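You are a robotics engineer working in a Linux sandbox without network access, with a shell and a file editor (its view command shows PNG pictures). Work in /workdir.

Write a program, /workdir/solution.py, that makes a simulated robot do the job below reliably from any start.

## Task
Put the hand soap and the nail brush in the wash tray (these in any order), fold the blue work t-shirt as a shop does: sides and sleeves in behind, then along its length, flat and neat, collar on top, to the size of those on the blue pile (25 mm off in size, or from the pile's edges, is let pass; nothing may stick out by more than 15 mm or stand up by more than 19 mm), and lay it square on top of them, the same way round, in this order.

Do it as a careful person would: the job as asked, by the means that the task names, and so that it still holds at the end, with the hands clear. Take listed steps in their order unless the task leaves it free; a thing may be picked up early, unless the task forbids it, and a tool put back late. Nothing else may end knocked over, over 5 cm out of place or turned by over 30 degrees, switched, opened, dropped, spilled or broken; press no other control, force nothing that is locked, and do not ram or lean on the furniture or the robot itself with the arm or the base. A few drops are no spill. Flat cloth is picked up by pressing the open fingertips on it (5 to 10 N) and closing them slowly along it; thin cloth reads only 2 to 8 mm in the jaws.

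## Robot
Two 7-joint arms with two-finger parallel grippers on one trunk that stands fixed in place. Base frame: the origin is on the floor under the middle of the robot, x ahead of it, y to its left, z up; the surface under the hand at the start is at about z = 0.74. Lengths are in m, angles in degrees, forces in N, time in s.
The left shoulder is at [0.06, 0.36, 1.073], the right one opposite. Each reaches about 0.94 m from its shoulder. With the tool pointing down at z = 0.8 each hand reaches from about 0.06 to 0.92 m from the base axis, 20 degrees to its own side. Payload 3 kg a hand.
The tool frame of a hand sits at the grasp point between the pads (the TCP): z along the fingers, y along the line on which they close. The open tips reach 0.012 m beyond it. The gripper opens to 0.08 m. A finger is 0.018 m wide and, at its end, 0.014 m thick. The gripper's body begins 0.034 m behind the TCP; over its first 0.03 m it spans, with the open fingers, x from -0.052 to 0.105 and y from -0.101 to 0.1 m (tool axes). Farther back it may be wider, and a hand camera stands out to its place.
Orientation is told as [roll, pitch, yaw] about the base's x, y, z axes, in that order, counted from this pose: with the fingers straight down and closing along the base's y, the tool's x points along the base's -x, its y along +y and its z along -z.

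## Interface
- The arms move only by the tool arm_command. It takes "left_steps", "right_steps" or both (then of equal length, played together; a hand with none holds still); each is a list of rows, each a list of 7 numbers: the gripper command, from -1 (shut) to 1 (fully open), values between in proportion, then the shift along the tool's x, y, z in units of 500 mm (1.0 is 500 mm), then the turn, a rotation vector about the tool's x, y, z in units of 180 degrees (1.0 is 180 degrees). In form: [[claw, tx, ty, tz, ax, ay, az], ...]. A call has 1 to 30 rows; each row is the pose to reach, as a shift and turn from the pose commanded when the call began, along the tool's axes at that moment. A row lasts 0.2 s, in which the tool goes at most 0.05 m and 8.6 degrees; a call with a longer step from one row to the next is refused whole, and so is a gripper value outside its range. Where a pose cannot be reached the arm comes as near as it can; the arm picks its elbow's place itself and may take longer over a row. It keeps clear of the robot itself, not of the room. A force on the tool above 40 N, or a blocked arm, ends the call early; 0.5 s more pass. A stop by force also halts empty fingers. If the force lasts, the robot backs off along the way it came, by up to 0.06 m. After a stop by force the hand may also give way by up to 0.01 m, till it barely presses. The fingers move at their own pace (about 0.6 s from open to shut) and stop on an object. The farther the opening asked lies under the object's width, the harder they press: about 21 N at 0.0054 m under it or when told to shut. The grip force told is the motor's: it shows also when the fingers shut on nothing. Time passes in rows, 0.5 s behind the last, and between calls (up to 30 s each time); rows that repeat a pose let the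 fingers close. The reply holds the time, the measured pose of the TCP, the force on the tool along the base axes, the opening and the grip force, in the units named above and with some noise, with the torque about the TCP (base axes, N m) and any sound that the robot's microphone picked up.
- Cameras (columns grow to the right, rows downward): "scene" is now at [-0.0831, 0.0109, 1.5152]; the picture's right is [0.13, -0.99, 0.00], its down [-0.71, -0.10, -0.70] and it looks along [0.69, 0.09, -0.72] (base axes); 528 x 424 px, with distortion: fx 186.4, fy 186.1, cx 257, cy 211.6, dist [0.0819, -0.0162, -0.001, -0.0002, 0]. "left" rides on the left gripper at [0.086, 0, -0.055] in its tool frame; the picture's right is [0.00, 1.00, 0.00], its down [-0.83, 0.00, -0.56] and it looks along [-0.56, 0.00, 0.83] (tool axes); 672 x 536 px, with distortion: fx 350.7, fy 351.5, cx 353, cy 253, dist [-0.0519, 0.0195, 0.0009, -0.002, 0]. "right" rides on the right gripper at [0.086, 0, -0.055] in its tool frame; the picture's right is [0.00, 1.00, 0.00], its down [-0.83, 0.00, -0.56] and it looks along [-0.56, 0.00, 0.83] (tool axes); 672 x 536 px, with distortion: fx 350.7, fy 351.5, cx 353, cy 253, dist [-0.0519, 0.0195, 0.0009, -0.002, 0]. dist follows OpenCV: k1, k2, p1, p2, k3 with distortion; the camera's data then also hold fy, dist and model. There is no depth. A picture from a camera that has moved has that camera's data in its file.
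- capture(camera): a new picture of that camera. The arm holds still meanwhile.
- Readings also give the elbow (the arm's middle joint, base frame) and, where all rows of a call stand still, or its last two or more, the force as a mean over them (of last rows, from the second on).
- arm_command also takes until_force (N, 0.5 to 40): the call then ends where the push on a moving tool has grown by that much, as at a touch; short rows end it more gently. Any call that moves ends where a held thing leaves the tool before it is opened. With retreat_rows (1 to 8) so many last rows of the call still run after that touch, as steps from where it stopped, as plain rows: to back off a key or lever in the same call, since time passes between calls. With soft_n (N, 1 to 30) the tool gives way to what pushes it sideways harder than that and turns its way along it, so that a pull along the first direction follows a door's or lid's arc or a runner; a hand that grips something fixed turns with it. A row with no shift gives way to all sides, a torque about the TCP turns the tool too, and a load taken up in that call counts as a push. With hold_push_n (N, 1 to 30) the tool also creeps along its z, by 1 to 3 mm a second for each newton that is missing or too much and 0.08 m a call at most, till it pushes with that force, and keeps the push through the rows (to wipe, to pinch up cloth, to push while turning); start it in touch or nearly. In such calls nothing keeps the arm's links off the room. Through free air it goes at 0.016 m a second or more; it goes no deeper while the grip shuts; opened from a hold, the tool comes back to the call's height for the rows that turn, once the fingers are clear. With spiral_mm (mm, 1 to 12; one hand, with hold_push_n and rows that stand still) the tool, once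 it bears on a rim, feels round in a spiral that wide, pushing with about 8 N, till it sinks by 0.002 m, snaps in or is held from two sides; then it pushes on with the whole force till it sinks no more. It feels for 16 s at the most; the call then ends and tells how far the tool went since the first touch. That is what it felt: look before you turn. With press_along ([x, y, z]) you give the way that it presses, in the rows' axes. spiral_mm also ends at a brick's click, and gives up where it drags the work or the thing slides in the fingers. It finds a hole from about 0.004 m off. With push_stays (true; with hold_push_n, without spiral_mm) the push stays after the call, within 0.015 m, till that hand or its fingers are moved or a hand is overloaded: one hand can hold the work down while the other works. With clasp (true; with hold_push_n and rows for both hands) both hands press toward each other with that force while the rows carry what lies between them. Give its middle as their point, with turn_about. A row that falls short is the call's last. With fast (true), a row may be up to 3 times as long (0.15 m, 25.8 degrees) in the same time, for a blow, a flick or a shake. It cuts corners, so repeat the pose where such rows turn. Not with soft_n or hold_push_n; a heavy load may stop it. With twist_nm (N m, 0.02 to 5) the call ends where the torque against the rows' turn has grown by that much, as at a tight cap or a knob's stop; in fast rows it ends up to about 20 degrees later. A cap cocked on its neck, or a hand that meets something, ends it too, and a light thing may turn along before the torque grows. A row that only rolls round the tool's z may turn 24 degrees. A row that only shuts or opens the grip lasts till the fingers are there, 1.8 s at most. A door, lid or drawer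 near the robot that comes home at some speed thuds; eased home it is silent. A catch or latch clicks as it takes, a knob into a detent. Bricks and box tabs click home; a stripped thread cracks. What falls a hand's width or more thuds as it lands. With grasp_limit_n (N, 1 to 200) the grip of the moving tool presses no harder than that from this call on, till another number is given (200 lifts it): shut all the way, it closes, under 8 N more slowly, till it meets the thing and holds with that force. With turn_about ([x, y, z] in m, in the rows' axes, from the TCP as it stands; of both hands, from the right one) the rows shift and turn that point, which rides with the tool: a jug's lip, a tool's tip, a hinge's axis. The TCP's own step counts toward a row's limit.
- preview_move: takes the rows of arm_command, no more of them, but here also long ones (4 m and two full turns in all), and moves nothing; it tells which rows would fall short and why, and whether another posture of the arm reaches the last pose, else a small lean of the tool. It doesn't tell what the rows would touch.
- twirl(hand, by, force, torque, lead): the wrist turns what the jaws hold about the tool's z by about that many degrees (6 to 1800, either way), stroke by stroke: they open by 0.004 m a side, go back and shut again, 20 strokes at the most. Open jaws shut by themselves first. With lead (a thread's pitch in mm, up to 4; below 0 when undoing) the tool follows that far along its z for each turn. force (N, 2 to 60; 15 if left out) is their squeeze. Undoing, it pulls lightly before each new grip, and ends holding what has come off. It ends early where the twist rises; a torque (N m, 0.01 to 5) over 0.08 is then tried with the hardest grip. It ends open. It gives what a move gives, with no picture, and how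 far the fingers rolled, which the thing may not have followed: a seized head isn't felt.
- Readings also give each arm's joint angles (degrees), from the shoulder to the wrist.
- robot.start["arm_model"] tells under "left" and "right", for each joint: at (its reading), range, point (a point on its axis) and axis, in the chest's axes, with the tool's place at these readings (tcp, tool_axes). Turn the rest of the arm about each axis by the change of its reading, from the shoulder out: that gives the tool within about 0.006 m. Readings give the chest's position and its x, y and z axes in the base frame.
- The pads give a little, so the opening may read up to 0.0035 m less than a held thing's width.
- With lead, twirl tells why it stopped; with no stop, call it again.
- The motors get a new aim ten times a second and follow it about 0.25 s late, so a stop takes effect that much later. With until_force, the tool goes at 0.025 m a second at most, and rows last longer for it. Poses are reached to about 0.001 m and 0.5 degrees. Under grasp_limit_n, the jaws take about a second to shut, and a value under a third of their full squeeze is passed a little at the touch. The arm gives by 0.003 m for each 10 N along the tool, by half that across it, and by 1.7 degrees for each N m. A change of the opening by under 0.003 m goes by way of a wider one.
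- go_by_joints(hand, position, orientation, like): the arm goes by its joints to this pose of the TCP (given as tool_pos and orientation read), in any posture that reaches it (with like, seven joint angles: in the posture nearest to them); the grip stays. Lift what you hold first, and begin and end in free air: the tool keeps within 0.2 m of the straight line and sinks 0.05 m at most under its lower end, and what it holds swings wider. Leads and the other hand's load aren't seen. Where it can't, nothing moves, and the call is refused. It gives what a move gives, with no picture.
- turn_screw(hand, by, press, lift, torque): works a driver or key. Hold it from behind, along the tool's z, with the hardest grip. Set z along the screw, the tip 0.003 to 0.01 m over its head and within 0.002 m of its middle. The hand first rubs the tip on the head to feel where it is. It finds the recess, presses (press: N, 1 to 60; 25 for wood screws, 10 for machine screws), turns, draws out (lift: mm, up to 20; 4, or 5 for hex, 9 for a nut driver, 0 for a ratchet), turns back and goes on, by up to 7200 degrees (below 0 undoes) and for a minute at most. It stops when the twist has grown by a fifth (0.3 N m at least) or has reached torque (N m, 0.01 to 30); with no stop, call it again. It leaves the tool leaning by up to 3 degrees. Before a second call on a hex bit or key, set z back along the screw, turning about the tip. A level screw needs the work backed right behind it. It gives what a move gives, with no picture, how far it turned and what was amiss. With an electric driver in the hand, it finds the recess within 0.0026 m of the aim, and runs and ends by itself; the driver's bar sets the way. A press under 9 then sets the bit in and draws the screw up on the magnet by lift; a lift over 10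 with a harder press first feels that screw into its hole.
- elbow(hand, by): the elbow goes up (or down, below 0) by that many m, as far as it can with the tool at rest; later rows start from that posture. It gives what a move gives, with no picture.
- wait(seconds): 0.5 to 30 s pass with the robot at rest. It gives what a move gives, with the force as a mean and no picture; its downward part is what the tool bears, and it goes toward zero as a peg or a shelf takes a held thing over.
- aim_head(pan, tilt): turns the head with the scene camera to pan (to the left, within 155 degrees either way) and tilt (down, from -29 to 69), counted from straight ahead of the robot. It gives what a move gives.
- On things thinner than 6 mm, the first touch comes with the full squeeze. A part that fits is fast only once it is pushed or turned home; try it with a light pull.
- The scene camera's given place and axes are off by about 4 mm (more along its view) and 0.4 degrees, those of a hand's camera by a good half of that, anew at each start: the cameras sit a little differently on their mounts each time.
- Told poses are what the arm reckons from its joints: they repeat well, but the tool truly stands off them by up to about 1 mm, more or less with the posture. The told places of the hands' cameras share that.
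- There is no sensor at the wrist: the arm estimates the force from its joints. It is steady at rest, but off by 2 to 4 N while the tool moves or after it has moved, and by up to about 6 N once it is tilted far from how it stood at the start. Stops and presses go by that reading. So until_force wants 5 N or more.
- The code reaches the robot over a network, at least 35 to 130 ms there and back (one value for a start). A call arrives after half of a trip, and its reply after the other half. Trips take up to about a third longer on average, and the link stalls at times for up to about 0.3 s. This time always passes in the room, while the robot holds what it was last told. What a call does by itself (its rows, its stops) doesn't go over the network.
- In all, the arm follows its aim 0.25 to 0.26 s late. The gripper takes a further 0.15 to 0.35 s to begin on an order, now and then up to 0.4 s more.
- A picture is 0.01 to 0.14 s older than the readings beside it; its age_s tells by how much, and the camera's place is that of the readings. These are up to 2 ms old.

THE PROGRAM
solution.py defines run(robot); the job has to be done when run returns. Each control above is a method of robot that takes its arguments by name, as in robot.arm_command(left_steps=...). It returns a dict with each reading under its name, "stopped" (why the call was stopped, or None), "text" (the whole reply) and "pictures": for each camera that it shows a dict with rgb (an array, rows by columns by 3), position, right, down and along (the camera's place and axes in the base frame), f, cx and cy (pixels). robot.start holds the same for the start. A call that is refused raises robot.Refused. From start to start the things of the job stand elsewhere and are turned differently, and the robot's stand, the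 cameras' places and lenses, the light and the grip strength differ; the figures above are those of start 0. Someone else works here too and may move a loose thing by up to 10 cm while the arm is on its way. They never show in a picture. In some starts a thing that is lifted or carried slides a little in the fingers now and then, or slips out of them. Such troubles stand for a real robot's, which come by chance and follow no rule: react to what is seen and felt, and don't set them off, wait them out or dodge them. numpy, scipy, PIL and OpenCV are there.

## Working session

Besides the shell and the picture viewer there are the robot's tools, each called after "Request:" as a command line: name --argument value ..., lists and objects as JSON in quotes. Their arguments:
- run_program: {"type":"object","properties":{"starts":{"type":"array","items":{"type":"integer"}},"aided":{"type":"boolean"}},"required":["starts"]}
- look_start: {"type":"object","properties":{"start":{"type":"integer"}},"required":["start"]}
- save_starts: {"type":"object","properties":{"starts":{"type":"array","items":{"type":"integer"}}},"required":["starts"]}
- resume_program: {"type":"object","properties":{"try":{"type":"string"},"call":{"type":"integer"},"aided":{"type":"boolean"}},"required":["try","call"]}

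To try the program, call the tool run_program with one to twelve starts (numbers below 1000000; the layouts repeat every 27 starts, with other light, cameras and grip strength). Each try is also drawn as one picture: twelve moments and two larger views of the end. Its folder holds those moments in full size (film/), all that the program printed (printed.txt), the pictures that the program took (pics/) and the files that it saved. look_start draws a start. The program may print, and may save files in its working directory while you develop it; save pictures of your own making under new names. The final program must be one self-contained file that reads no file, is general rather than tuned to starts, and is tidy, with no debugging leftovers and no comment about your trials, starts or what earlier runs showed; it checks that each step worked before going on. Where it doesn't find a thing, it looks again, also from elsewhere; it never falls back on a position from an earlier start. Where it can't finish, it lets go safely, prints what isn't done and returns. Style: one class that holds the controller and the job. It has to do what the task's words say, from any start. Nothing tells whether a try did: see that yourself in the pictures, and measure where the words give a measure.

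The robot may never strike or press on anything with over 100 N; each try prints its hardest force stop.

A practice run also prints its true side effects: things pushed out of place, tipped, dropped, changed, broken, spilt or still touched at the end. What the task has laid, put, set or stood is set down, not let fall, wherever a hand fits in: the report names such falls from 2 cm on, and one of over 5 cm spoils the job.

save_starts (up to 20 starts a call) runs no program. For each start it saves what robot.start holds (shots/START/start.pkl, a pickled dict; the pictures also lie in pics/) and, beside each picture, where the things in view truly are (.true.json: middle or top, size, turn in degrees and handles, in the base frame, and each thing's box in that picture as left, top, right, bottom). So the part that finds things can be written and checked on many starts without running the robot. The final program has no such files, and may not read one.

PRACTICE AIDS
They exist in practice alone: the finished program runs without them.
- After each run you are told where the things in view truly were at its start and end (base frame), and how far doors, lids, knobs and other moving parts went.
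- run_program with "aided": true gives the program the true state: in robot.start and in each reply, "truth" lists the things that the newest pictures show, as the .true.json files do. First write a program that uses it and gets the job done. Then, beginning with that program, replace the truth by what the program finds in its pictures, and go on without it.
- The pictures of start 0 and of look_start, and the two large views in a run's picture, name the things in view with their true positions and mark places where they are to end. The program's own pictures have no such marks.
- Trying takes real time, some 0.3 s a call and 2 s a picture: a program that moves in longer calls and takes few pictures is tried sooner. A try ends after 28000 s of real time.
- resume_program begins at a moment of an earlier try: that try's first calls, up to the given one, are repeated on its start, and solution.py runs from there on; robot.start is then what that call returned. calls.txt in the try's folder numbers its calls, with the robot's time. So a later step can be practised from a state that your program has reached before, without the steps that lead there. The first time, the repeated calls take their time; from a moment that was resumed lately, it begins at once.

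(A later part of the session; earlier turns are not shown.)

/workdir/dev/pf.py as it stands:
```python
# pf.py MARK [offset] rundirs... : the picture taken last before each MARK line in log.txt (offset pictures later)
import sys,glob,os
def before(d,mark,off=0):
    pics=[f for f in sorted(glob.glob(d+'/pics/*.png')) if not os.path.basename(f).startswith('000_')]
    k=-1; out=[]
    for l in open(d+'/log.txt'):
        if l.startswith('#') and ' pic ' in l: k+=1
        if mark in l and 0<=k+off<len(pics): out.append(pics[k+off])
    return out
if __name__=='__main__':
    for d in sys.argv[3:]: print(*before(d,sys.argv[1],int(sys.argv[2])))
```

```bash
cd /workdir; cat src/b_tray.py; cat src/c_spread.py
```

```text
    # ---- the soap and the nail brush ----

    def aside(self, hand):
        """The way that takes the other hand out of this one's way."""
        other = HANDS[hand == "left"]
        return {other: [pose((0.5, SHOULDER[other][1] * 1.45), 1.08, self.aim[other][3])]}

    def lies_in_tray(self, item):
        corners = np.array([from_frame(item, a * item[3] / 2, b * item[4] / 2) for a in (-1, 1) for b in (-1, 1)])
        return (np.abs(in_frame(corners, self.tray)) < self.tray[3:] / 2 - 0.001).all()

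    def pick(self, hand, name, item, off_centre):
        """Look at the item from close by and grip it across its width. Tells whether it is held."""
        for _ in range(3):
            yaw = nearest_turn(item[2], -90 if hand == "left" else 90, 180)
            self.travel({hand: [pose(item, TABLE + 0.13, yaw)], **self.aside(hand)}, gaps={hand: WIDE})
            before, item = item, self.spot(self.look(hand), name)
            if item is None:
                return False
            if np.linalg.norm(item[:2] - before[:2]) < 0.03:
                break
        width = max(item[4], THINGS[name][2])
        grasp = pose(from_frame(item, off_centre, 0), TABLE + 0.018, nearest_turn(item[2], yaw, 180))
        if spare_reach(hand, grasp) < 0:
            return False
        self.travel({hand: [shifted(grasp, z=0.06), shifted(grasp, z=0.03)]}, gaps={hand: min(width + 0.018, WIDE)})
        self.move({hand: [grasp]}, until_force=8)
        if self.aim[hand][2] > grasp[2] + 0.007:
            return False
        self.grip({hand: 0}, rows=6)
        if abs(self.opening(hand) - width) > 0.009:
            self.grip({hand: min(width + 0.018, WIDE)})
            return False
        return True

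    def carry(self, hand, way, floor):
        """Carry the held item just over the things on the table and set it down. Tells whether it got there."""
        width, start = self.opening(hand), self.aim[hand]
        lifted = start[2] + 0.04
        path = [shifted(start, z=0.04)] + [pose(xy, lifted, yaw) for xy, yaw in way]
        down = shifted(path[-1], z=floor - TABLE - 0.04)
        if not self.move({hand: path + [shifted(down, z=0.02)]}, speed=0.18) or self.opening(hand) < width - 0.01:
            if self.opening(hand) < 0.01:
                return False
            down = pose(self.aim[hand], start[2], self.aim[hand][3])
        self.move({hand: [shifted(down, z=-0.006)]}, until_force=6)
        if self.aim[hand][2] > down[2] + 0.01 and floor > TABLE and self.opening(hand) > 0.01:
            self.move({hand: [pose(self.aim[hand], lifted, self.aim[hand][3]), pose(*way[-2][:1], lifted, way[-2][1])]}, speed=0.15)
            self.move({hand: [pose(self.aim[hand], start[2] - 0.006, self.aim[hand][3])]}, until_force=6)
        self.grip({hand: min(width + 0.014, WIDE)}, rows=4)
        return True

    def handover_place(self, picture):
        """The freest place near the table's front that both hands reach."""
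        taken = ~self.seen(picture, "clear", TABLE) | (GRID[..., 0] < self.table_front)
        for colour in ("blue", "green", "wood", "yellow"):
            taken |= grown(grown(self.seen(picture, colour, TABLE + 0.015), -0.004), 0.004)
        room = ndimage.distance_transform_edt(~taken)
        for hand in HANDS:
            room[np.linalg.norm(GRID - SHOULDER[hand][:2], axis=-1) > 0.76] = 0
        return GRID[np.unravel_index(room.argmax(), room.shape)]

    def stow(self, name, item, slot):
        """Put an item in the tray, slot from its middle; the right hand passes on what the left cannot reach."""
        for attempt in range(8):
            if self.lies_in_tray(item):
                return
            hand = "left" if spare_reach("left", pose(item, TABLE + 0.018)) > 0.012 else "right"
            if hand == "right":
                place = self.handover_place(self.survey({"right": -0.15, "left": 0.45})[0])
                way, floor = [(place, 90)], TABLE
            else:
                lane, yaw = self.table_front + 0.055, self.tray[2] - 90
                way = [((lane, item[1]), yaw), ((lane, self.tray[1] - 0.15), yaw), (from_frame(self.tray, slot, 0), yaw)]
                floor = TABLE + 0.004
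            arrived = self.pick(hand, name, item, (0, 0, 0.012, -0.012)[attempt % 4]) and self.carry(hand, way, floor)
            here = self.aim[hand]
            self.travel({hand: [shifted(here, z=0.08), pose(here, TABLE + 0.26, here[3])]})
            picture = self.look(hand)
            item = self.find(name, [picture])
            if hand == "left" and arrived:
                self.tray = self.tray_home = self.find("wash tray", [picture])
        if not self.lies_in_tray(item):
            raise RuntimeError(f"the {name} could not be put in the tray")

    def fill_tray(self, pictures):
        slots = {"hand soap": 0.029, "nail brush": -0.036}
        items = {name: self.find(name, pictures) for name in slots}
        for name in sorted(slots, key=lambda name: -items[name][1]):
            self.stow(name, items[name], slots[name])

    # ---- sliding the tray and the pile ----

    @staticmethod
    def stroke(hand, box, goal, side, lean, share):
        """The poses that push a box toward its goal, at side degrees from its heading; off centre, so that it turns too."""
        frame = vec(*box[:2], box[2] + side)
        (depth, width), goal_depth = (box[3:5], goal[3]) if side == 0 else (box[4:2:-1], goal[4])
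        length = (goal[:2] - box[:2]) @ unit(goal[2] + side)
        most = share * np.degrees(length * max(width / 2 - 0.055, 0) / TURN_RADIUS ** 2)
        turn = np.clip(goal[2] - box[2], -most, most)
        off_centre = -np.radians(turn) / length * TURN_RADIUS ** 2
        length /= np.cos(np.radians(goal[2] - box[2] - turn / 2))
        yaw = frame[2] if hand == "right" else nearest_turn(frame[2], -45, 180)
        path = []
        for part in (0, 0, 0.3, 0.7, 1):
            now = vec(*frame[:2] + part * length * unit(frame[2] + part * turn / 2), frame[2] + part * turn)
            behind = (goal_depth / 2 if path else depth / 2 + 0.02) + FINGER / 2 + lean * 0.0002
            path.append(pose(from_frame(now, -behind, off_centre), TABLE + 0.0155, yaw + part * turn, lean * unit(now[2])))
        return path

    def shove(self, hand, box, goal, side, lean=0):
        """Push a box along the table with two open fingertips, low on its side. Tells about where it got to."""
        strokes = [self.stroke(hand, box, goal, side, lean, share) for share in (1, 0.6, 0.3, 0)]
        start, *path = max(strokes, key=lambda path: min(0, *(spare_reach(hand, place) for place in path)))
        self.travel({hand: [shifted(start, z=0.12), shifted(start, z=0.03)], **self.aside(hand)}, gaps={hand: WIDE})
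        if self.move({hand: [start]}, until_force=8):
            self.move({hand: path}, speed=0.1)
        end = self.aim[hand]
        clear = shifted(end, -0.015 * unit(box[2] + side), 0.004)
        self.travel({hand: [clear, shifted(clear, z=0.08)]})
        return box[:2] + end[:2] - path[0][:2]

    def slide_tray(self, y):
        """Push the tray along the table's front, till its middle is at y."""
        goal = vec(self.tray_home[0], y, *self.tray_home[2:])
        for _ in range(3):
            if abs(y - self.tray[1]) < 0.012:
                return
            self.shove("left", self.tray, goal, 90 * np.sign(y - self.tray[1]))
            self.travel({"left": [pose((self.tray[0] - 0.06, y), TABLE + 0.26, -45)]})
            self.tray = self.find("wash tray", [self.look("left")])
        if abs(y - self.tray[1]) > 0.025:
            raise RuntimeError("the wash tray does not slide")

    def look_over(self, xy):
        self.travel({"right": [pose((np.clip(xy[0] - 0.2, 0.44, 0.58), xy[1]), 1.25)]}, gaps={"right": WIDE})
        return self.look("right")

    def view_pile(self, xy):
        self.pile = self.find(self.pile_name, [self.look_over(xy)])

    def drag_pile(self, xy):
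        """Draw the pile toward xy by pressing on its top. Tells about where it got to."""
        way, yaw = xy - self.pile[:2], self.pile[2]
        press = tips_at("right", from_frame(self.pile, -0.02, 0), PILE_TOP - 0.007, yaw, lean=12)
        self.travel({"right": [shifted(press, z=0.09), shifted(press, z=0.015)], **self.aside("right")}, gaps={"right": WIDE})
        idle = self.state["right_force"][2]
        if self.move({"right": [press]}, speed=0.02):
            missing = DRAG_PRESS - (self.state["right_force"][2] - idle)
            press = shifted(press, z=-np.clip(missing * PILE_GIVE, -0.002, 0.005))
            self.move({"right": [press, shifted(press, way * (1 + 0.003 / np.linalg.norm(way)))]}, speed=0.05)
        self.travel({"right": [shifted(self.aim["right"], z=0.07)]})
        return self.pile[:2] + self.aim["right"][:2] - press[:2]

    def fetch_pile(self):
        """Bring the pile to where both hands reach over it: draw it near, then push it in from the side, turning it."""
        self.view_pile(self.pile)
        self.pile_home = self.pile
        goal = vec(*from_frame(vec(*LEFT_REACH, PILE_TURN), -PILE_AHEAD, EDGE_INSET - FOLDED_WIDTH / 2), PILE_TURN, *self.pile[3:])
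        for _ in range(4):
            turn = max(PILE_TURN - self.pile[2], 5)
            run_up = goal[:2] - np.radians(turn) * TURN_RADIUS ** 2 / 0.115 * unit(PILE_TURN + 90 - turn / 2)
            if np.linalg.norm(run_up - self.pile[:2]) < 0.03:
                break
            self.view_pile(self.drag_pile(run_up))
        for _ in range(3):
            self.view_pile(self.shove("right", self.pile, goal, 90))
            if min(spare_reach(hand, place) for key in self.way_onto_pile(FOLDED_WIDTH / 2 - EDGE_INSET) for hand, place in key.items()) > 0.003:
                return
            goal[:2] = self.pile[:2] + max(0.02, -in_frame(self.pile[:2], goal)[1]) * unit(PILE_TURN + 90)
        raise RuntimeError("the pile does not slide")

    def return_pile(self):
        """Push the pile back to its place, with the fingers leaning clear of the shirt on it."""
        home = self.pile_home
        for count in range(7):
            ahead, left = -in_frame(self.pile[:2], home)
            slack = 0.012 if count < 3 else 0.022
            if abs(left) < slack and ahead < slack:
                return
            side = 90 * np.sign(left) if abs(left) >= max(slack, ahead / 4) else 0
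            self.view_pile(self.shove("right", self.pile, home, side, lean=14 if side else 10))
        if np.linalg.norm(self.pile[:2] - home[:2]) > 0.035:
            raise RuntimeError("the pile does not slide back")

    # ---- spreading the shirt ----

    def find_shirt(self, y, *heights):
        """The shirt's outline in the top view, and the picture that shows it."""
        for view in (y, y + 0.1, y - 0.1):
            self.travel({"left": self.way_up("left", view), "right": self.way_up("right", view - 0.65)}, gaps=dict.fromkeys(HANDS, WIDE))
            picture = self.look("left")
            mask = self.shirt_in(picture, *heights)
            if mask is not None:
                return mask, picture
        raise RuntimeError("the shirt is not to be seen")

    @staticmethod
    def chest_print(mask, picture, z):
        """The points of the white name on the shirt's chest."""
        red, inner = top_view(picture, picture["rgb"][..., 0], z), grown(mask, -0.012)
        green = top_view(picture, picture["rgb"][..., 1], z)
        ink = inner & (red > 2 * np.median(red[inner])) & (green > 1.5 * np.median(green[inner]))
        words = patches(grown(grown(ink, 0.01), -0.008), 0.0015)
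        return GRID[words[0] & ink] if words else np.empty((0, 2))

    @staticmethod
    def corner_near(mask, xy, radius):
        """A place to pinch just inside the outline's sharpest corner near xy, or None."""
        cover = cv2.filter2D(mask.astype(np.float32), -1, disc(0.022) / disc(0.022).sum())
        distance = np.linalg.norm(GRID - xy, axis=-1)
        score = np.where(mask & (distance < radius), cover + 2 * distance, np.inf)
        tip = np.unravel_index(score.argmin(), score.shape)
        if not score[tip] < 0.6:
            return None
        inward = GRID[mask & (np.linalg.norm(GRID - GRID[tip], axis=-1) < 0.025)].mean(0) - GRID[tip]
        return GRID[tip] + 0.016 * inward / np.linalg.norm(inward)

    def take_sleeve(self, heap):
        """Nip the flap that lies on top of the heap, no deeper than it takes to catch it."""
        xy = from_frame(heap, *SLEEVE_ON_HEAP)
        for z in TABLE + SLEEVE_HEIGHT - vec(0, 0.009, 0.018, 0.027):
            nip = reaching("right", xy, z, heap[2] + SLEEVE_YAW)
            self.travel({"right": [shifted(nip, z=0.06), nip]}, gaps={"right": 0.05})
            self.grip({"right": 0}, rows=1)
            self.move({"right": [shifted(nip, (0, -0.03), 0.04)]})
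            if self.opening("right") > ONE_PLY:
                return
        raise RuntimeError("the sleeve could not be taken")

    def take_hem_corner(self, xy):
        for _ in range(3):
            self.travel({"left": [pose(xy + (0, 0.03), TABLE + 0.14)]}, gaps={"left": WIDE})
            mask = grown(grown(self.seen(self.look("left"), "blue", CLOTH + 0.006), -0.002), 0.002)
            corner = self.corner_near(mask, xy, 0.05)
            if corner is not None:
                self.pinch({"left": tips_at("left", corner, CLOTH, 0)}, 0.056)
                if self.opening("left") > ONE_PLY:
                    return
        raise RuntimeError("the hem's corner could not be taken")

    def take_from_heap(self):
        """Take one side of the shirt: the sleeve's end in the right hand, the hem's corner in the left."""
        points = GRID[self.find_shirt(0.15, CLOTH, TABLE + 0.03)[0]]
        axis = np.linalg.eigh(np.cov(points.T))[1][:, 1]
        axis *= -np.sign((((points - points.mean(0)) @ axis) ** 3).mean())     # toward the broad end
        heap = vec(*points.mean(0), heading_of(axis))
        corner = from_frame(heap, *HEM_ON_HEAP)
        self.travel({"left": [pose(corner + (-0.05, 0.2), TABLE + 0.2)],
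                     "right": [pose(heap[:2] + (-0.03, -0.1), TABLE + 0.2, heap[2] + SLEEVE_YAW)]})
        self.take_sleeve(heap)
        self.travel({"right": [pose(from_frame(heap, -0.14, 0), TABLE + 0.15, 180)], "left": [pose(corner + (0, 0.03), TABLE + 0.14)]})
        self.take_hem_corner(corner)

    def take_far_side(self, mask):
        """Take the two far corners of a shirt that lies spread, but not smooth."""
        spots = {}
        for hand, way, yaw in (("left", 45, 0), ("right", -25, 180)):
            points = GRID[mask & (np.linalg.norm(GRID - SHOULDER[hand][:2], axis=-1) < 0.87)]
            tip = points[(points @ unit(way)).argmax()]
            spots[hand] = tips_at(hand, points[np.linalg.norm(points - tip, axis=1) < 0.04].mean(0), PRESSED, yaw)
        self.travel({hand: [shifted(spot, z=0.15)] for hand, spot in spots.items()})
        self.pinch(spots, 0.056)
        self.holding()

    def holding(self):
        if min(self.opening(hand) for hand in HANDS) < ONE_PLY:
            raise RuntimeError("the shirt slipped from a hand")

    def lead(self, places, yaws, **options):
        """Move the cloth in both hands through places: for each a pair of (xy, z)."""
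        self.sweep([{hand: reaching(hand, *place[side], yaws[side]) for side, hand in enumerate(HANDS)} for place in places], **options)

    def sweep(self, keys, **options):
        """Move the cloth in both hands through pairs of poses."""
        self.travel({hand: [key[hand] for key in keys] for hand in HANDS}, **options)
        self.holding()

    def let_go(self, gap, ways):
        """Open both hands and draw them off the cloth, each along its way."""
        self.grip(dict.fromkeys(HANDS, gap), rows=1)
        self.move({hand: [shifted(self.aim[hand], way[:2], way[2]), shifted(self.aim[hand], way[:2], 0.09)] for hand, way in zip(HANDS, ways)})

    def tension(self):
        """How hard the cloth between the hands pulls on them."""
        line = self.aim["left"][:3] - self.aim["right"][:3]
        return (vec(*self.state["right_force"]) - self.state["left_force"]) @ line / np.linalg.norm(line) / 2

    def lay_open(self):
        """Let the shirt hang from its side, then draw it over the table's front edge, so that it lies smooth, face up."""
        span, edge, slant, yaws = 0.525, self.table_front, 0.19, (0, 180)
        left = max(-0.13, self.pile[1] + 0.27) + span

        def hang(x, y, z, dip=0.0):
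            return ((x, y), z + dip / 2), ((x, y - np.sqrt(span ** 2 - dip ** 2)), z - dip / 2)

        self.lead([(((0.7, 0.25), 1.0), ((0.7, -0.15), 1.1)), hang(0.55, 0.36, 1.33, -0.06)], yaws)
        # With the sleeve held low, the collar falls free of the body.
        self.lead([hang(edge - 0.09, left - slant, 1.2), hang(edge - 0.09, left - slant, 1.08, 0.215)], yaws, rest=3)
        self.lead([hang(edge - 0.075, left - slant, TABLE + 0.25, -0.01)], yaws)
        places = []
        for drawn, slope, rest in ((0.26, 70, 0.9), (0.26, 45, 0.7), (0.27, 25, 0.5), (0.3, 10, 0.3), (0.345, 3, 0)):
            ends = [(edge, CLOTH + 0.004) + (drawn + extra) * unit(slope) for extra in (-0.007, 0.007)]
            places.append([((x, left + y - slant * rest), z) for (x, z), y in zip(ends, (0, -span))])
        self.lead(places, yaws)
        self.let_go(0.04, [(0, 0.04, 0.01), (0, -0.04, 0.01)])

    def side_fold_line(self, mask, picture):
        """The ends, at hem and shoulder, of the line on which the far side folds in; None if the shirt does not lie open, face up."""
        mask = mask & (GRID[..., 0] > self.table_front + 0.005)
        points, name = GRID[mask], self.chest_print(mask, picture, CLOTH)
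        (ys, far), (xs, left) = profile(points, 0, 1), profile(points, 1, 1)
        seam = (ys < ys[-1] - 0.08) & (ys > ys[-1] - 0.3)
        hem = xs < np.median(far[ys > ys[-1] - 0.3]) - 0.04
        if min(seam.sum(), hem.sum(), len(name)) < 30:
            return None
        (seam_slope, seam_x), (hem_slope, hem_y) = fit_line(ys[seam], far[seam]), fit_line(xs[hem], left[hem])
        y = (hem_y + hem_slope * seam_x) / (1 - hem_slope * seam_slope)
        corner = vec(seam_x + seam_slope * y, y, heading_of((-seam_slope, -1)))     # heading up the side seam
        name, (inward, up) = in_frame(name, corner) * (1, -1), profile(in_frame(points, corner) * (1, -1), 0, 1)
        name_end = np.median(name[name[:, 1] < name[:, 1].min() + 0.05, 0]), np.percentile(name[:, 1], 0.5)
        peak = name_end + vec(*PEAK_FROM_PRINT)
        tucked = peak[0] - up[np.abs(inward - peak[1]) < 0.02].max(initial=0)
        if tucked > 0.032 or abs(seam_slope + hem_slope) > 0.25 or np.abs(name_end - vec(*PRINT_FROM_CORNER)).max() > 0.035:
            return None
        across = peak[1] - FOLDED_WIDTH / 2 + HALF_COLLAR
        return corner[:2] + (HALF_HEM - FOLDED_WIDTH / 2) * unit(heading_of((-1, -hem_slope))), from_frame(corner, np.interp(across, inward, up), -across)

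    def spread_shirt(self):
        self.take_from_heap()
        for _ in range(3):
            self.lay_open()
            mask, picture = self.find_shirt(0.15, CLOTH)
            line = self.side_fold_line(mask, picture)
            if line is not None:
                return line
            self.take_far_side(mask)
        raise RuntimeError("the shirt does not lie open")
```

```bash
cd /workdir; cat dev/r14.py; cat dev/full.py; cat dev/rfull.py; cat dev/mk2.sh; cat dev/which.py; cat dev/devjob.py; for s in 0 1 2; do echo == $s; cut -c1-260 runs/033_start$s/log.txt | head -60; done
```

```text
class X(Dev):
    splay = 0
    def holding(self): note("        Q", self.state["left_joint angles"], self.state["right_joint angles"])
    def pinch(self, spots, gap=WIDE):
        self.travel({h: [shifted(s, z=0.045)] for h, s in spots.items()}); self.gap = dict.fromkeys(HANDS, 0); self.holding()
    def across(self, middle, z, heading, half, pitches):
        return Job.across(middle, z, heading, half, pitches, self.splay * min(1, max(0, (z - 0.87) / 0.2)) if heading < -10 else self.splay)

def run(robot):
    j = X(robot); n = which(robot); out = []
    j.table_front = 0.534; j.pile = vec(0.641, -0.36, 30.5, 0.35, 0.28)
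    for k in range(4):
        half, j.splay = ((0.08, 0), (0.08, 15), (0.064, 0), (0.064, 12))[(n + k) % 4]
        note("VARIANT", half, j.splay)
        try:
            j.gap = dict.fromkeys(HANDS, WIDE)
            j.travel({"left": [pose((0.5, 0.52), 1.08)], "right": [pose((0.44, -0.36), 1.25)]})
            j.lay_on_pile(j.lift_by_cross_fold(vec(0.69, -0.115 - 0.008 * (n % 3), -90, 0.69, 2 * (half + EDGE_INSET))))
            j.travel({"left": [pose((0.5, 0.1), 1.0, -45)], "right": [pose((0.45, j.pile[1] - 0.1), 1.05, 60)]})
            out.append(f"{half},{j.splay}:ok")
        except Exception as e:
            note(traceback.format_exc()); out.append(f"{half},{j.splay}:FAIL")
            j.gap = dict.fromkeys(HANDS, WIDE)
            j.move({"left": [shifted(j.aim["left"], (0, 0.15), 0.05)], "right": [shifted(j.aim["right"], (-0.05, -0.15))]})
            for h in HANDS: j.unwind(h)
    print(*out)


class Full(Dev):
    def holding(self):
        self.snap("scene")
        super().holding()

    def side_fold_line(self, mask, picture):
        r = super().side_fold_line(mask, picture); note("   FOLDLINE", r)
        return r

    def measure_strip(self):
        r = super().measure_strip(); note("   STRIP", r); print("strip", r)
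        return r

    def tension(self):
        r = super().tension(); note("   TENSION", r)
        return r

    def misfit(self, picture):
        r = super().misfit(picture); note("   MISFIT", r); print("misfit", r)
        return r

    def attempt(self, step, undone):
        def wrapped():
            try:
                step()
            except Exception as e:
                note(traceback.format_exc()); self.snap("scene")
                raise RuntimeError(str(e))
        return super().attempt(wrapped, undone)

    def inspect(self):
        self.look_over(self.pile); note("   FINAL"); self.snap("scene")
        for dx in (-0.13, -0.06, 0.01):
            self.travel({"right": [reaching("right", self.pile[:2] + (dx, -0.02), 1.08, 90, lean=vec(0, -14))]})
            self.snap("right"); note("   STEREO")




def run(robot):
    j = Full(robot)
    j.work()
    guarded(j, j.inspect)
#!/bin/bash
cat /workdir/src/[a-y]_*.py /workdir/dev/devjob.py "$@" > /workdir/solution.py; python -c "import ast;ast.parse(open('/workdir/solution.py').read())"

STARTS = {0: (0.465, 0.245, 0.623, -0.306), 1: (0.617, 0.253, 0.526, -0.303), 2: (0.602, 0.261, 0.539, -0.216), 3: (0.509, 0.238, 0.496, -0.217), 4: (0.501, 0.215, 0.485, -0.294), 5: (0.525, 0.171, 0.517, -0.202), 6: (0.585, 0.184, 0.524, -0.249), 7: (0.644, 0.163, 0.517, -0.297), 8: (0.617, 0.261, 0.612, -0.336), 9: (0.584, 0.246, 0.571, -0.321), 10: (0.645, 0.228, 0.53, -0.285), 11: (0.515, 0.227, 0.539, -0.201), 12: (0.663, 0.223, 0.572, -0.331), 13: (0.556, 0.23, 0.575, -0.241), 14: (0.632, 0.224, 0.519, -0.265), 15: (0.578, 0.223, 0.549, -0.257), 16: (0.495, 0.183, 0.521, -0.292), 17: (0.608, 0.248, 0.587, -0.257), 18: (0.558, 0.245, 0.485, -0.273), 19: (0.585, 0.263, 0.535, -0.336), 20: (0.627, 0.207, 0.551, -0.277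), 21: (0.512, 0.206, 0.576, -0.302), 22: (0.621, 0.187, 0.557, -0.347), 23: (0.526, 0.205, 0.606, -0.262), 24: (0.593, 0.173, 0.512, -0.259), 25: (0.45, 0.311, 0.549, -0.131), 26: (0.652, 0.185, 0.567, -0.202), 27: (0.638, 0.283, 0.506, -0.253), 28: (0.526, 0.168, 0.618, -0.226)}
def which(robot):
    v = np.array(list(robot.start['left_tool_pos'][:2]) + list(robot.start['right_tool_pos'][:2]))
    return min(STARTS, key=lambda s: np.abs(np.array(STARTS[s]) - v).sum())


import time, traceback, json
np.set_printoptions(suppress=True, precision=3, linewidth=200)
T0 = time.time()


def note(*a):
    with open("log.txt", "a") as f:
        print(*a, file=f)


class Dev(Job):
    calls = 0

    def __init__(self, robot):
        if "clock" not in robot.start:
            robot.start = robot.wait(seconds=0.5)
        super().__init__(robot)
        for h in HANDS:
            o = self.opening(h)
            self.gap[h] = 0 if o < 0.02 else WIDE if o > 0.07 else o

    def play(self, rows, **options):
        goal = {h: r[-1][0] for h, r in rows.items()}
        ok = super().play(rows, **options)
        self.calls += (len(next(iter(rows.values()))) + 29) // 30
        s = self.state
        who = [f.name for f in traceback.extract_stack()[:-1] if f.name not in ("play", "move", "travel", "run", "<module>") and "runpy" not in f.filename]
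        note(f"#{self.calls} t={s['clock']:.1f} r={time.time()-T0:.0f}", ">".join(who[-2:]), options or "", "STOP " + str(s["stopped"])[:70] if s["stopped"] else "")
        for h in rows:
            m = self.measured(h, self.aim[h][3]); e = m - goal[h]
            off = f" OFF {e}" if np.linalg.norm(e[:3]) > 0.004 or np.abs(e[3:]).max() > 2 else ""
            note("     ", h[0], m[:3], m[3:].round(), "op", self.opening(h), "F", s[h + "_force"], off)
            if s["stopped"] or "OFF" in off: note("        q", s[h + "_joint angles"])
        t = [l for l in s["text"].split("\n") if not l.startswith(("left_", "right_", "clock", "chest", "head"))]
        if s["stopped"] or "out of reach" in s["text"] or any(np.linalg.norm(self.measured(h, 0)[:3] - goal[h][:3]) > 0.02 for h in rows): note("        TEXT", " | ".join(t)[:600])
        return ok

    def look(self, hand):
        p = self.snap(hand)
        return self.sort_colours(hand, dict(p))

    def snap(self, cam):
        s = self.robot.capture(camera=cam); self.calls += 1
        t = s.get("truth"); t = (t["things"] if isinstance(t, dict) else t) or []
        sh = [x for x in t if x["name"] == "blue work t-shirt" and "own_corners" in x]
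        note(f"#{self.calls} pic {cam}", {k: sh[0][k] for k in ("own_corners", "neck", "top_z")} if sh else "")
        for x in t:
            if x["name"] == "folded blue t-shirt" and x["centre"][2] > 0.76: note("      true pile", x["centre"], x["yaw"] + 90)
        return s["pictures"][cam]

    def spot(self, picture, name):
        b = super().spot(picture, name)
        note("   spot", name, b)
        return b


def guarded(job, *steps):
    try:
        for step in steps:
            step()
    except Exception:
        note(traceback.format_exc()); print(traceback.format_exc()[-300:])
== 0
VARIANT 0.08 0
#1 t=2.6 r=3   
      l [0.5  0.52 1.08] [0. 0. 0.] op 0.0799 F [1.7, 0.1, -0.9] 
      r [ 0.44 -0.36  1.25] [0. 0. 0.] op 0.0799 F [0.3, 0.8, -0.4] 
#3 t=10.0 r=9 lift_by_cross_fold  
      l [0.77  0.297 0.905] [-180.  -12.    0.] op 0.0799 F [0.3, -1.3, 0.3] 
      r [ 0.61  -0.002  0.876] [ 0. 24.  0.] op 0.0799 F [1.7, -0.6, -0.9] 
#4 t=12.6 r=12 lift_by_cross_fold  
      l [0.77  0.247 0.826] [-180.  -12.    0.] op 0.0799 F [-0.2, 0.3, 1.9] 
      r [0.61  0.247 0.825] [-0. 24. -0.] op 0.0799 F [0.3, -0.3, -0.7] 
#5 t=13.6 r=13 lift_by_cross_fold>pinch  
      l [0.77  0.247 0.801] [-180.  -12.    0.] op 0.0799 F [-0.9, 0.3, 2.1] 
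      r [0.61  0.247 0.802] [ 0. 24.  0.] op 0.0799 F [0.6, -0.8, 0.8] 
        Q [2.8, 58.6, 9.0, 66.1, -6.4, 67.9, -168.6] [49.1, 65.2, 2.0, 59.8, -30.0, 43.0, 69.7]
#6 t=17.6 r=17 lift_by_cross_fold>sweep  
      l [ 0.737 -0.023  1.15 ] [-137.    5.  -23.] op 0.0 F [1.0, -0.5, 2.5] 
      r [ 0.623 -0.137  1.151] [46. 20. 14.] op 0.0 F [0.9, -0.2, -0.2] 
        Q [14.5, 35.9, 17.7, 62.2, 7.7, 68.1, -111.6] [-3.5, -4.4, 23.7, 119.3, 11.1, 41.4, -32.3]
#7 t=22.6 r=22 lay_on_pile>sweep  
      l [ 0.754 -0.201  1.149] [-76.  71.  13.] op 0.0 F [0.3, 1.7, -2.9] 
      r [ 0.836 -0.338  1.149] [129.  19.  41.] op 0.0 F [1.1, -0.7, 0.1] 
        Q [60.9, 60.4, -37.4, 43.0, -39.6, 46.5, -4.4] [-22.1, 35.3, 22.8, 69.2, 32.9, 64.2, -145.2]
#8 t=27.4 r=27 lay_on_pile>sweep  
      l [ 0.47  -0.368  0.809] [-72.  41.   3.] op 0.0 F [1.0, 1.3, -2.8] 
      r [ 0.552 -0.506  0.809] [131.  23.  44.] op 0.0 F [2.0, -1.2, 0.8] 
        Q [75.6, 76.0, -19.8, 44.0, -26.6, 53.2, 15.2] [-62.5, 32.9, 34.3, 128.9, 52.9, 40.9, -208.8]
#9 t=28.6 r=28 let_go>grip  
      l [ 0.47  -0.368  0.809] [-72.  41.   3.] op 0.0258 F [1.2, 1.2, -2.8] 
      r [ 0.552 -0.506  0.809] [131.  23.  44.] op 0.0258 F [2.2, -1.4, 0.3] 
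#10 t=30.2 r=30 lay_on_pile>let_go  
      l [ 0.44  -0.369  0.899] [-72.  41.   3.] op 0.0258 F [1.3, -1.0, -2.2] 
      r [ 0.536 -0.536  0.899] [131.  23.  44.] op 0.0258 F [2.4, -0.7, -0.8] 
#11 t=33.8 r=33   
      l [0.499 0.1   1.   ] [-45.  -0.  -0.] op 0.0258 F [0.2, 0.5, 0.4] 
      r [ 0.449 -0.46   1.05 ] [60. -0. -0.] op 0.0258 F [-0.7, -0.7, 0.3] 
VARIANT 0.08 15
#12 t=37.0 r=37   
      l [0.5   0.521 1.08 ] [ 0.  0. -0.] op 0.0799 F [0.9, 0.8, 1.3] 
      r [ 0.44  -0.359  1.25 ] [-0. -0. -0.] op 0.0799 F [-0.4, 0.5, -0.3] 
#14 t=44.5 r=45 lift_by_cross_fold  
      l [0.77  0.297 0.906] [-180.  -12.    0.] op 0.0799 F [1.9, 2.1, 0.8] 
      r [ 0.61  -0.003  0.876] [-0. 24. -0.] op 0.0799 F [-0.2, -0.4, -0.8] 
#15 t=46.9 r=47 lift_by_cross_fold  
      l [0.769 0.246 0.826] [-180.  -12.    0.] op 0.0799 F [1.0, 1.6, 1.7] 
      r [0.61  0.246 0.825] [-0. 24. -0.] op 0.0799 F [0.5, -0.4, 0.0] 
#16 t=47.9 r=48 lift_by_cross_fold>pinch  
      l [0.77  0.247 0.801] [-180.  -12.    0.] op 0.0799 F [0.6, -0.5, 1.4] 
      r [0.609 0.246 0.8  ] [-0. 24. -0.] op 0.0799 F [-0.3, -1.2, -0.7] 
        Q [19.2, 59.5, -16.6, 65.9, 17.2, 69.0, -179.0] [-95.9, -89.4, 109.2, 57.1, 64.9, 53.9, 35.0]
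#17 t=53.2 r=51 lift_by_cross_fold>sweep  
      l [ 0.737 -0.023  1.15 ] [-139.   15.  -12.] op 0.0 F [-0.5, 1.8, 0.4] 
      r [ 0.624 -0.137  1.15 ] [47. 10.  3.] op 0.0 F [-0.2, 1.1, -0.7] 
        Q [-4.8, 42.2, 54.3, 67.2, -35.1, 66.4, -95.1] [-80.1, -36.0, 84.7, 104.9, 40.3, 71.5, -50.8]
#18 t=58.6 r=57 lay_on_pile>sweep  
      l [ 0.754 -0.2    1.149] [-93.  69.  11.] op 0.0 F [-0.4, -0.2, -3.4] 
      r [ 0.836 -0.338  1.149] [134.  25.  30.] op 0.0 F [1.1, -1.4, 0.8] 
        Q [36.7, 58.3, 24.8, 40.3, -91.0, 61.2, -16.5] [-149.6, -38.9, 127.4, 73.7, 68.5, 71.1, -163.7]
#19 t=62.4 r=63 lay_on_pile>sweep  
      l [ 0.545 -0.324  0.892] [-88.  44.   9.] op 0.0 F [0.2, 0.6, -0.8]  OFF [0.074 0.044 0.083 7.546 4.86  6.679]
        q [50.1, 70.5, 29.8, 44.4, -77.1, 71.9, 0.1]
== 1
VARIANT 0.08 15
#1 t=2.6 r=3   
      l [0.499 0.52  1.08 ] [0. 0. 0.] op 0.0801 F [-0.4, -2.0, -2.6] 
      r [ 0.44  -0.36   1.251] [0. 0. 0.] op 0.0801 F [-0.3, -1.2, 0.2] 
#3 t=9.9 r=12 lift_by_cross_fold  
      l [0.769 0.289 0.906] [-180.  -12.   -0.] op 0.0801 F [-0.2, 0.0, -1.5] 
      r [ 0.61  -0.011  0.876] [-0. 24.  0.] op 0.0801 F [-1.3, -1.3, -0.2] 
#4 t=12.2 r=15 lift_by_cross_fold  
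      l [0.77  0.239 0.826] [-180.  -12.   -0.] op 0.0801 F [-0.5, 0.2, -1.8] 
      r [0.609 0.238 0.826] [ 0. 24.  0.] op 0.0801 F [-0.2, -0.5, -0.4] 
#5 t=13.2 r=16 lift_by_cross_fold>pinch  
      l [0.769 0.239 0.801] [-180.  -12.   -0.] op 0.0801 F [-0.2, 0.1, -0.6] 
      r [0.61  0.239 0.801] [ 0. 24.  0.] op 0.0801 F [-0.3, -0.6, 0.6] 
        Q [1.3, 58.9, 12.2, 66.0, -9.1, 67.8, -166.9] [47.4, 63.5, 3.7, 63.1, -32.7, 41.5, 70.9]
#6 t=16.9 r=19 lift_by_cross_fold>sweep  
      l [ 0.737 -0.024  1.151] [-140.   15.  -12.] op 0.0 F [0.0, 0.9, -0.4] 
      r [ 0.623 -0.137  1.15 ] [47. 10.  3.] op 0.0 F [0.3, -1.5, 0.3] 
        Q [19.1, 31.6, 14.1, 69.0, -5.0, 60.5, -108.0] [-8.2, 2.2, 30.4, 107.3, -2.1, 60.6, -23.9]
#7 t=21.9 r=24 lay_on_pile>sweep  
      l [ 0.754 -0.201  1.149] [-93.  69.  11.] op 0.0 F [-1.3, -5.7, 1.2] 
      r [ 0.836 -0.338  1.149] [134.  25.  30.] op 0.0 F [0.0, -2.0, 0.7] 
        Q [54.7, 57.5, -21.9, 41.9, -51.0, 49.2, -19.9] [-30.1, 32.8, 36.1, 77.6, 14.6, 51.1, -143.7]
#8 t=26.7 r=28 lay_on_pile>sweep  
      l [ 0.47  -0.368  0.81 ] [-95.  39.   3.] op 0.0 F [-1.2, -1.6, 0.5] 
      r [ 0.551 -0.506  0.809] [136.  28.  33.] op 0.0 F [-1.3, -1.5, 1.0] 
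        Q [69.3, 74.8, -6.3, 42.8, -38.0, 55.7, -7.0] [-86.0, 45.3, 58.6, 138.4, 26.5, 12.6, -199.9]
#9 t=27.8 r=30 let_go>grip  
      l [ 0.471 -0.368  0.809] [-95.  39.   3.] op 0.0261 F [-1.0, -1.7, -0.3] 
      r [ 0.552 -0.506  0.809] [136.  28.  33.] op 0.0261 F [-1.3, -1.3, 1.0] 
#10 t=29.4 r=32 lay_on_pile>let_go  
      l [ 0.441 -0.369  0.899] [-96.  39.   3.] op 0.0261 F [-1.0, -1.7, -1.2] 
      r [ 0.531 -0.529  0.899] [136.  28.  33.] op 0.0261 F [-0.8, -2.0, 0.2] 
#11 t=32.9 r=34   
      l [0.5 0.1 1. ] [-45.  -0.   0.] op 0.0261 F [-1.3, -1.9, -2.8] 
      r [ 0.451 -0.46   1.05 ] [60.  0. -0.] op 0.0261 F [0.6, -0.1, 0.6] 
VARIANT 0.064 0
#12 t=36.2 r=38   
      l [0.5  0.52 1.08] [0. 0. 0.] op 0.0801 F [-0.5, -1.7, -0.3] 
      r [ 0.44 -0.36  1.25] [ 0.  0. -0.] op 0.0801 F [1.1, -1.7, 0.5] 
#14 t=43.5 r=45 lift_by_cross_fold  
      l [0.754 0.289 0.906] [-180.  -12.   -0.] op 0.0801 F [-0.9, 0.0, -1.9] 
      r [ 0.626 -0.011  0.876] [ 0. 24. -0.] op 0.0801 F [0.1, -1.3, 0.0] 
#15 t=45.9 r=47 lift_by_cross_fold  
      l [0.754 0.239 0.826] [-180.  -12.   -0.] op 0.0801 F [-1.6, 0.4, -1.4] 
      r [0.625 0.239 0.826] [ 0. 24. -0.] op 0.0801 F [0.3, -1.0, -0.3] 
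#16 t=46.9 r=48 lift_by_cross_fold>pinch  
      l [0.754 0.239 0.801] [-180.  -12.   -0.] op 0.0801 F [-0.4, -2.0, -3.6] 
      r [0.625 0.239 0.801] [ 0. 24. -0.] op 0.0801 F [-0.4, -1.3, -0.1] 
        Q [15.6, 55.0, -8.9, 72.6, 10.4, 65.0, -175.7] [-109.9, -72.8, 143.3, 58.4, 21.1, 41.9, 46.9]
#17 t=50.6 r=53 lift_by_cross_fold>sweep  
      l [ 0.725 -0.035  1.15 ] [-137.    5.  -22.] op 0.0 F [-1.7, -0.2, 0.2] 
      r [ 0.635 -0.125  1.151] [46. 20. 14.] op 0.0 F [-0.3, -1.3, 0.8] 
        Q [30.2, 33.7, -5.2, 64.0, 22.1, 68.8, -116.7] [-98.1, 2.9, 120.1, 116.3, 3.8, 41.5, -26.8]
#18 t=55.6 r=59 lay_on_pile>sweep  
      l [ 0.762 -0.214  1.149] [-84.  72.   2.] op 0.0 F [-0.7, -4.7, 1.0] 
      r [ 0.827 -0.324  1.15 ] [129.  19.  41.] op 0.0 F [-1.2, -2.5, 1.3] 
        Q [66.4, 66.5, -57.5, 45.6, -13.2, 33.3, -16.2] [-153.9, -41.5, 127.6, 69.9, 77.8, 83.6, -157.5]
#19 t=60.1 r=64 lay_on_pile>sweep  
      l [ 0.504 -0.366  0.837] [-77.  43.  -1.] op 0.0 F [-0.3, -2.6, 1.5]  OFF [0.025 0.015 0.028 4.61  1.452 3.516]
        q [82.9, 78.4, -42.0, 47.7, -0.4, 45.4, 0.1]
== 2
VARIANT 0.064 0
#1 t=2.6 r=3   
      l [0.5  0.52 1.08] [0. 0. 0.] op 0.0799 F [1.6, -0.6, 0.3] 
      r [ 0.44 -0.36  1.25] [0. 0. 0.] op 0.0799 F [-0.2, -1.8, 0.4] 
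#3 t=9.9 r=12 lift_by_cross_fold  
      l [0.754 0.281 0.906] [-180.  -12.   -0.] op 0.0799 F [0.5, 0.8, 0.8] 
      r [ 0.625 -0.018  0.875] [ 0. 24. -0.] op 0.0799 F [-0.8, -2.3, 0.4] 
#4 t=12.2 r=14 lift_by_cross_fold  
      l [0.753 0.232 0.826] [-180.  -12.    0.] op 0.0799 F [-0.1, 0.0, 0.2] 
      r [0.625 0.231 0.826] [ 0. 24. -0.] op 0.0799 F [-0.9, -4.5, 0.1] 
#5 t=13.3 r=16 lift_by_cross_fold>pinch  
      l [0.753 0.231 0.801] [-180.  -12.   -0.] op 0.0799 F [0.5, -1.2, 0.1] 
      r [0.626 0.231 0.801] [ 0. 24. -0.] op 0.0799 F [-1.5, -3.5, 1.0] 
        Q [2.3, 55.5, 11.1, 72.3, -7.9, 64.9, -166.2] [48.6, 64.7, -0.1, 61.1, -27.4, 41.3, 67.2]
#6 t=17.1 r=20 lift_by_cross_fold>sweep  
      l [ 0.725 -0.035  1.149] [-137.    5.  -22.] op 0.0 F [0.9, 0.3, 0.8] 
      r [ 0.634 -0.125  1.15 ] [46. 20. 14.] op 0.0 F [-0.9, -1.1, -0.1] 
        Q [14.0, 34.7, 19.9, 64.6, 6.3, 67.0, -109.9] [-2.7, -1.8, 23.8, 116.8, 9.2, 41.0, -30.4]
#7 t=22.0 r=26 lay_on_pile>sweep  
      l [ 0.762 -0.214  1.15 ] [-84.  72.   2.] op 0.0 F [2.4, -0.3, 0.6] 
      r [ 0.828 -0.324  1.149] [129.  19.  41.] op 0.0 F [-1.6, 0.4, 1.0] 
        Q [58.2, 60.0, -34.6, 43.3, -40.6, 37.6, -7.4] [-22.4, 33.0, 23.9, 73.3, 33.3, 61.8, -145.6]
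#8 t=26.8 r=32 lay_on_pile>sweep  
      l [ 0.479 -0.381  0.809] [-82.  41.  -4.] op 0.0 F [1.5, -0.3, 0.8] 
      r [ 0.543 -0.492  0.809] [130.  23.  44.] op 0.0 F [-2.0, -3.0, 3.0] 
        Q [73.5, 75.9, -17.8, 44.9, -29.1, 45.5, 8.3] [-66.5, 33.3, 39.1, 131.6, 52.0, 38.5, -208.3]
#9 t=27.9 r=33 let_go>grip  
      l [ 0.478 -0.381  0.809] [-82.  41.  -4.] op 0.026 F [1.2, 0.1, 0.5] 
      r [ 0.543 -0.492  0.809] [130.  23.  44.] op 0.026 F [-2.0, -2.7, 2.3] 
#10 t=29.5 r=34 lay_on_pile>let_go  
      l [ 0.448 -0.379  0.899] [-82.  41.  -4.] op 0.026 F [0.9, 0.8, -0.6] 
      r [ 0.528 -0.522  0.899] [130.  23.  44.] op 0.026 F [-1.9, -0.2, 1.8] 
#11 t=33.0 r=38   
      l [0.5 0.1 1. ] [-45.   0.  -0.] op 0.026 F [-0.2, -0.3, -0.1] 
      r [ 0.45 -0.46  1.05] [60.  0.  0.] op 0.026 F [-1.1, -2.3, 0.4] 
VARIANT 0.064 12
#12 t=36.2 r=42   
      l [0.499 0.52  1.08 ] [ 0.  0. -0.] op 0.0799 F [1.2, -1.1, -0.4] 
      r [ 0.441 -0.36   1.25 ] [0. 0. 0.] op 0.0799 F [0.6, -0.9, -0.7] 
#14 t=43.5 r=49 lift_by_cross_fold  
      l [0.754 0.281 0.906] [-180.  -12.    0.] op 0.0799 F [0.0, -0.8, 1.0] 
      r [ 0.626 -0.019  0.876] [-0. 24. -0.] op 0.0799 F [-0.9, -3.8, -0.1] 
#15 t=45.9 r=52 lift_by_cross_fold  
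      l [0.753 0.231 0.826] [-180.  -12.    0.] op 0.0799 F [1.6, -0.2, 1.1] 
      r [0.627 0.231 0.826] [-0. 24. -0.] op 0.0799 F [-3.2, -3.5, 0.5] 
#16 t=46.8 r=52 lift_by_cross_fold>pinch  
      l [0.753 0.232 0.801] [-180.  -12.    0.] op 0.0799 F [1.3, 1.7, 1.4] 
      r [0.626 0.231 0.8  ] [-0. 24. -0.] op 0.0799 F [-0.6, -1.9, 1.9] 
        Q [19.7, 55.8, -14.0, 72.2, 15.0, 65.5, -177.1] [-97.3, -88.4, 110.8, 58.3, 63.8, 52.4, 33.1]
#17 t=52.5 r=58 lift_by_cross_fold>sweep  
      l [ 0.726 -0.034  1.15 ] [-139.   13.  -14.] op 0.0 F [1.8, 0.0, 1.0] 
      r [ 0.635 -0.126  1.15 ] [47. 12.  5.] op 0.0 F [-1.0, -0.3, 0.4] 
        Q [-12.7, 59.4, 83.9, 65.6, -61.8, 78.1, -85.6] [-81.8, -37.4, 86.0, 103.8, 44.0, 70.1, -51.7]
#18 t=54.6 r=61 lay_on_pile>sweep  
      l [ 0.732 -0.1    1.158] [-115.   35.  -10.] op 0.0 F [1.6, 0.2, 0.3]  OFF [ -0.03    0.114   0.009 -15.903 -35.206  -9.433]
        q [-4.8, 52.9, 72.4, 69.6, -76.4, 63.7, -49.5]
      r [ 0.705 -0.226  1.158] [83. 21. 10.] op 0.0 F [-0.7, -2.2, 0.7]  OFF [ -0.123   0.099   0.009 -50.422  -2.213 -21.906]
        q [-96.8, -26.3, 96.3, 104.2, 42.6, 55.4, -97.2]
        TEXT left hand out of reach, approached as far as the arm can: row 8 (row 8: the arm would meet the other arm; short by 0.006 m and 3.0 degrees) | left joints allow a turn about the tool's z of: [160.0, -170.0] | right joints allow a turn about the too
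Traceback (most recent call last):
```

```bash
cd /workdir; cat dev/fin.py; cat dev/st.py; cat dev/hang.py; cat dev/dry.py; ls runs | tail -30; ls -la tmp/*.png | tail
```

```text
# fin.py rundirs : the final stack in the pile's frame (true pose), with the pile's visible outline
import sys,glob,re; sys.path.insert(0,'/workdir/dev')
from pv import *
from pf import before
def truth_end(d):
    t=None
    for l in open(d+'/log.txt'):
        m=re.search(r'true pile \[([\d.-]+), ([\d.-]+), [\d.]+\] ([\d.-]+)',l)
        if m: t=list(map(float,m.groups()))
    return t
if __name__=='__main__':
    ims=[]
    for d in sys.argv[1:]:
        if not before(d,'MISFIT') or not before(d,'FINAL'): continue
        ims.append(pv(before(d,'FINAL')[-1],*truth_end(d),0.795,0.0011)[:,:,::-1])
    while len(ims)%4: ims.append(ims[0]*0)
    cv2.imwrite('/workdir/tmp/b.png',np.vstack([np.hstack(ims[i:i+4]) for i in range(0,len(ims),4)]))
# st.py rundirs : stereo height map of the final stack, in the true pile frame -> tmp/c.png
import sys,glob,re; sys.path.insert(0,'/workdir/dev')
from t2 import *
from pf import before
from fin import truth_end
R=0.001
def height(files,t,zs=np.arange(0.765,0.85,0.001),ext=(-0.21,0.19,-0.18,0.18)):
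    ps=[vis.load(f) for f in files]
    a,b=np.meshgrid(np.arange(ext[1],ext[0],-R),np.arange(ext[3],ext[2],-R),indexing='ij')
    XY=np.array(t[:2])+a[...,None]*unit(t[2])+b[...,None]*unit(t[2]+90)
    gs=[]
    for p in ps:
        g=np.log(p['rgb'].astype(np.float32).mean(2)+5); g=cv2.GaussianBlur(g,(0,0),0.7)-cv2.GaussianBlur(g,(0,0),4)
        gs.append(g/np.sqrt(cv2.GaussianBlur(g*g,(0,0),5)+1e-4))
    cost=[]
    for z in zs:
        P=np.dstack([XY,np.full(a.shape,z)])
        w=[cv2.remap(g,*project(p,P),cv2.INTER_LINEAR) for g,p in zip(gs,ps)]
        cost.append(cv2.GaussianBlur(np.var(w,0),(0,0),4.5))
    cost=np.array(cost); H=zs[cost.argmin(0)]
    H=cv2.medianBlur((np.round((H-0.7)*1000)).astype(np.uint8),9)/1000+0.7
    p=ps[1]; rgb=cv2.remap(p['rgb'],*project(p,np.dstack([XY,H])),cv2.INTER_LINEAR)
    return H,rgb,a,b
if __name__=='__main__':
    ims=[]
    for d in sys.argv[1:]:
        fs=before(d,'STEREO')
        if len(fs)<3 or not before(d,'MISFIT'): continue
        H,rgb,a,b=height(fs[-3:],truth_end(d))
        inner=(a>-0.155)&(a<0.115)&(np.abs(b)<0.115)
        h=(H[inner]-0.779)*1000
        top=re.findall(r"'top_z': ([\d.]+)",open(d+'/log.txt').read())[-1:]
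        print(d[5:],'pct 10/50/90/99',np.percentile(h,(10,50,90,99)).round(),'true top',[round((float(x)-0.779)*1000) for x in top])
        v=cv2.applyColorMap(np.clip((H-0.779)*1000*255/56,0,255).astype(np.uint8),cv2.COLORMAP_TURBO)
        for i in range(50,a.shape[0]-30,45):
            for k in range(55,a.shape[1]-40,42): cv2.putText(v,'%d'%round((H[i,k]-0.779)*1000),(k-8,i+4),0,0.4,(0,0,0),1,cv2.LINE_AA)
        im=np.clip(rgb[:,:,::-1]*(190/np.percentile(rgb,90)),0,255).astype(np.uint8)
        cv2.putText(im,d[5:],(4,14),0,0.45,(0,0,0),1,cv2.LINE_AA)
        ims.append(np.vstack([im,v]))
    n=4 if len(ims)>5 else len(ims)
    while len(ims)%n: ims.append(ims[0]*0)
    cv2.imwrite('/workdir/tmp/c.png',np.vstack([np.hstack(ims[i:i+n]) for i in range(0,len(ims),n)]))
import sys,cv2,numpy as np; sys.path.insert(0,'/workdir/dev')
from pf import before
rows=[]
for d in sys.argv[1:]:
    fs=before(d,'lift_by_cross_fold>sweep',1)[-1:]+before(d,'lay_on_pile>sweep',1)
    fs=sorted(set(fs))
    rows.append(np.hstack([cv2.resize(np.clip(cv2.imread(f)[90:290,230:430]*1.6,0,255).astype(np.uint8),None,fx=2.4,fy=2.4,interpolation=cv2.INTER_CUBIC) for f in fs[:3]]))
cv2.imwrite('/workdir/tmp/a.png',np.vstack(rows))
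# dry run of the cloth steps with a fake robot: checks row limits and reach
import sys; sys.path.insert(0,'/workdir/dev')
from t2 import *
class Fake:
    Refused=KeyError
    def __init__(s):
        s.start={'left_tool_pos':[0.55,0.2,1.25],'right_tool_pos':[0.55,-0.4,1.25],'left_orientation':[0,0,0],'right_orientation':[0,0,0]}
class Dry(Job):
    def play(self, rows, **o):
        import traceback
        who=[f.name for f in traceback.extract_stack()[:-1] if f.name not in ('play','move','travel','<module>','sweep','lead')]
        for h in rows:
            ps=[self.aim[h]]+[p for p,g in rows[h]]
            st=max(np.linalg.norm(b[:3]-a[:3]) for a,b in zip(ps,ps[1:])); tn=max(np.degrees(np.linalg.norm(turn_between(axes_of(a),axes_of(b)))) for a,b in zip(ps,ps[1:]))
            sp=min(spare_reach(h,p) for p in ps)
            if st>0.05 or tn>8.6 or sp<0.003: print(who,h,'step',round(st,3),'turn',round(tn,1),'spare',round(sp,3),ps[-1])
            self.aim[h],self.gap[h]=rows[h][-1]
        self.rows=getattr(self,'rows',0)+len(ps)+1.5
        self.state={'stopped':None,'left_opening':0.005,'right_opening':0.005,'left_force':[0,0,0],'right_force':[0,0,0]}
        return True
def fresh():
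    j=Dry(Fake()); j.table_front=0.534; j.table_end=0.7; j.pile=vec(0.8,-0.42,0,0.35,0.28); return j
if __name__=='__main__':
    j=fresh(); j.aim={'left':pose((0.74,0.15),0.76),'right':pose((0.77,-0.15),0.89,180)}
    j.lay_open(); j.fold_sides(vec(0.78,0.41),vec(0.72,-0.17))
    j.pile=vec(0.645,-0.365,27,0.35,0.28)
    j.lay_on_pile(j.lift_by_cross_fold(vec(0.69,-0.11,-90,0.68,0.275))); print(j.rows*0.2)
030_start13
030_start14
030_start15
030_start20
030_start21
030_start22
030_start23
030_start8
030_start9
031_start0
031_start1
031_start2
031_start3
031_start4
031_start5
031_start6
031_start7
032_start13
032_start16
032_start18
032_start19
032_start2
032_start22
032_start25
032_start3
032_start5
032_start7
033_start0
033_start1
033_start2
-rw-r--r-- 1 agent agent 2517847 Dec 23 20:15 tmp/a.png
-rw-r--r-- 1 agent agent  448591 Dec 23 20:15 tmp/b.png
-rw-r--r-- 1 agent agent 2401743 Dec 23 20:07 tmp/c.png
-rw-r--r-- 1 agent agent 1077286 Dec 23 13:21 tmp/m.png
-rw-r--r-- 1 agent agent  397364 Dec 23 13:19 tmp/m2.png
-rw-r--r-- 1 agent agent 1510207 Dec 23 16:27 tmp/s17.png
-rw-r--r-- 1 agent agent 2114881 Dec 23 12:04 tmp/sc0.png
-rw-r--r-- 1 agent agent 2230686 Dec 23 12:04 tmp/sc1.png
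-rw-r--r-- 1 agent agent 2187372 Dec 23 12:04 tmp/sc2.png
```

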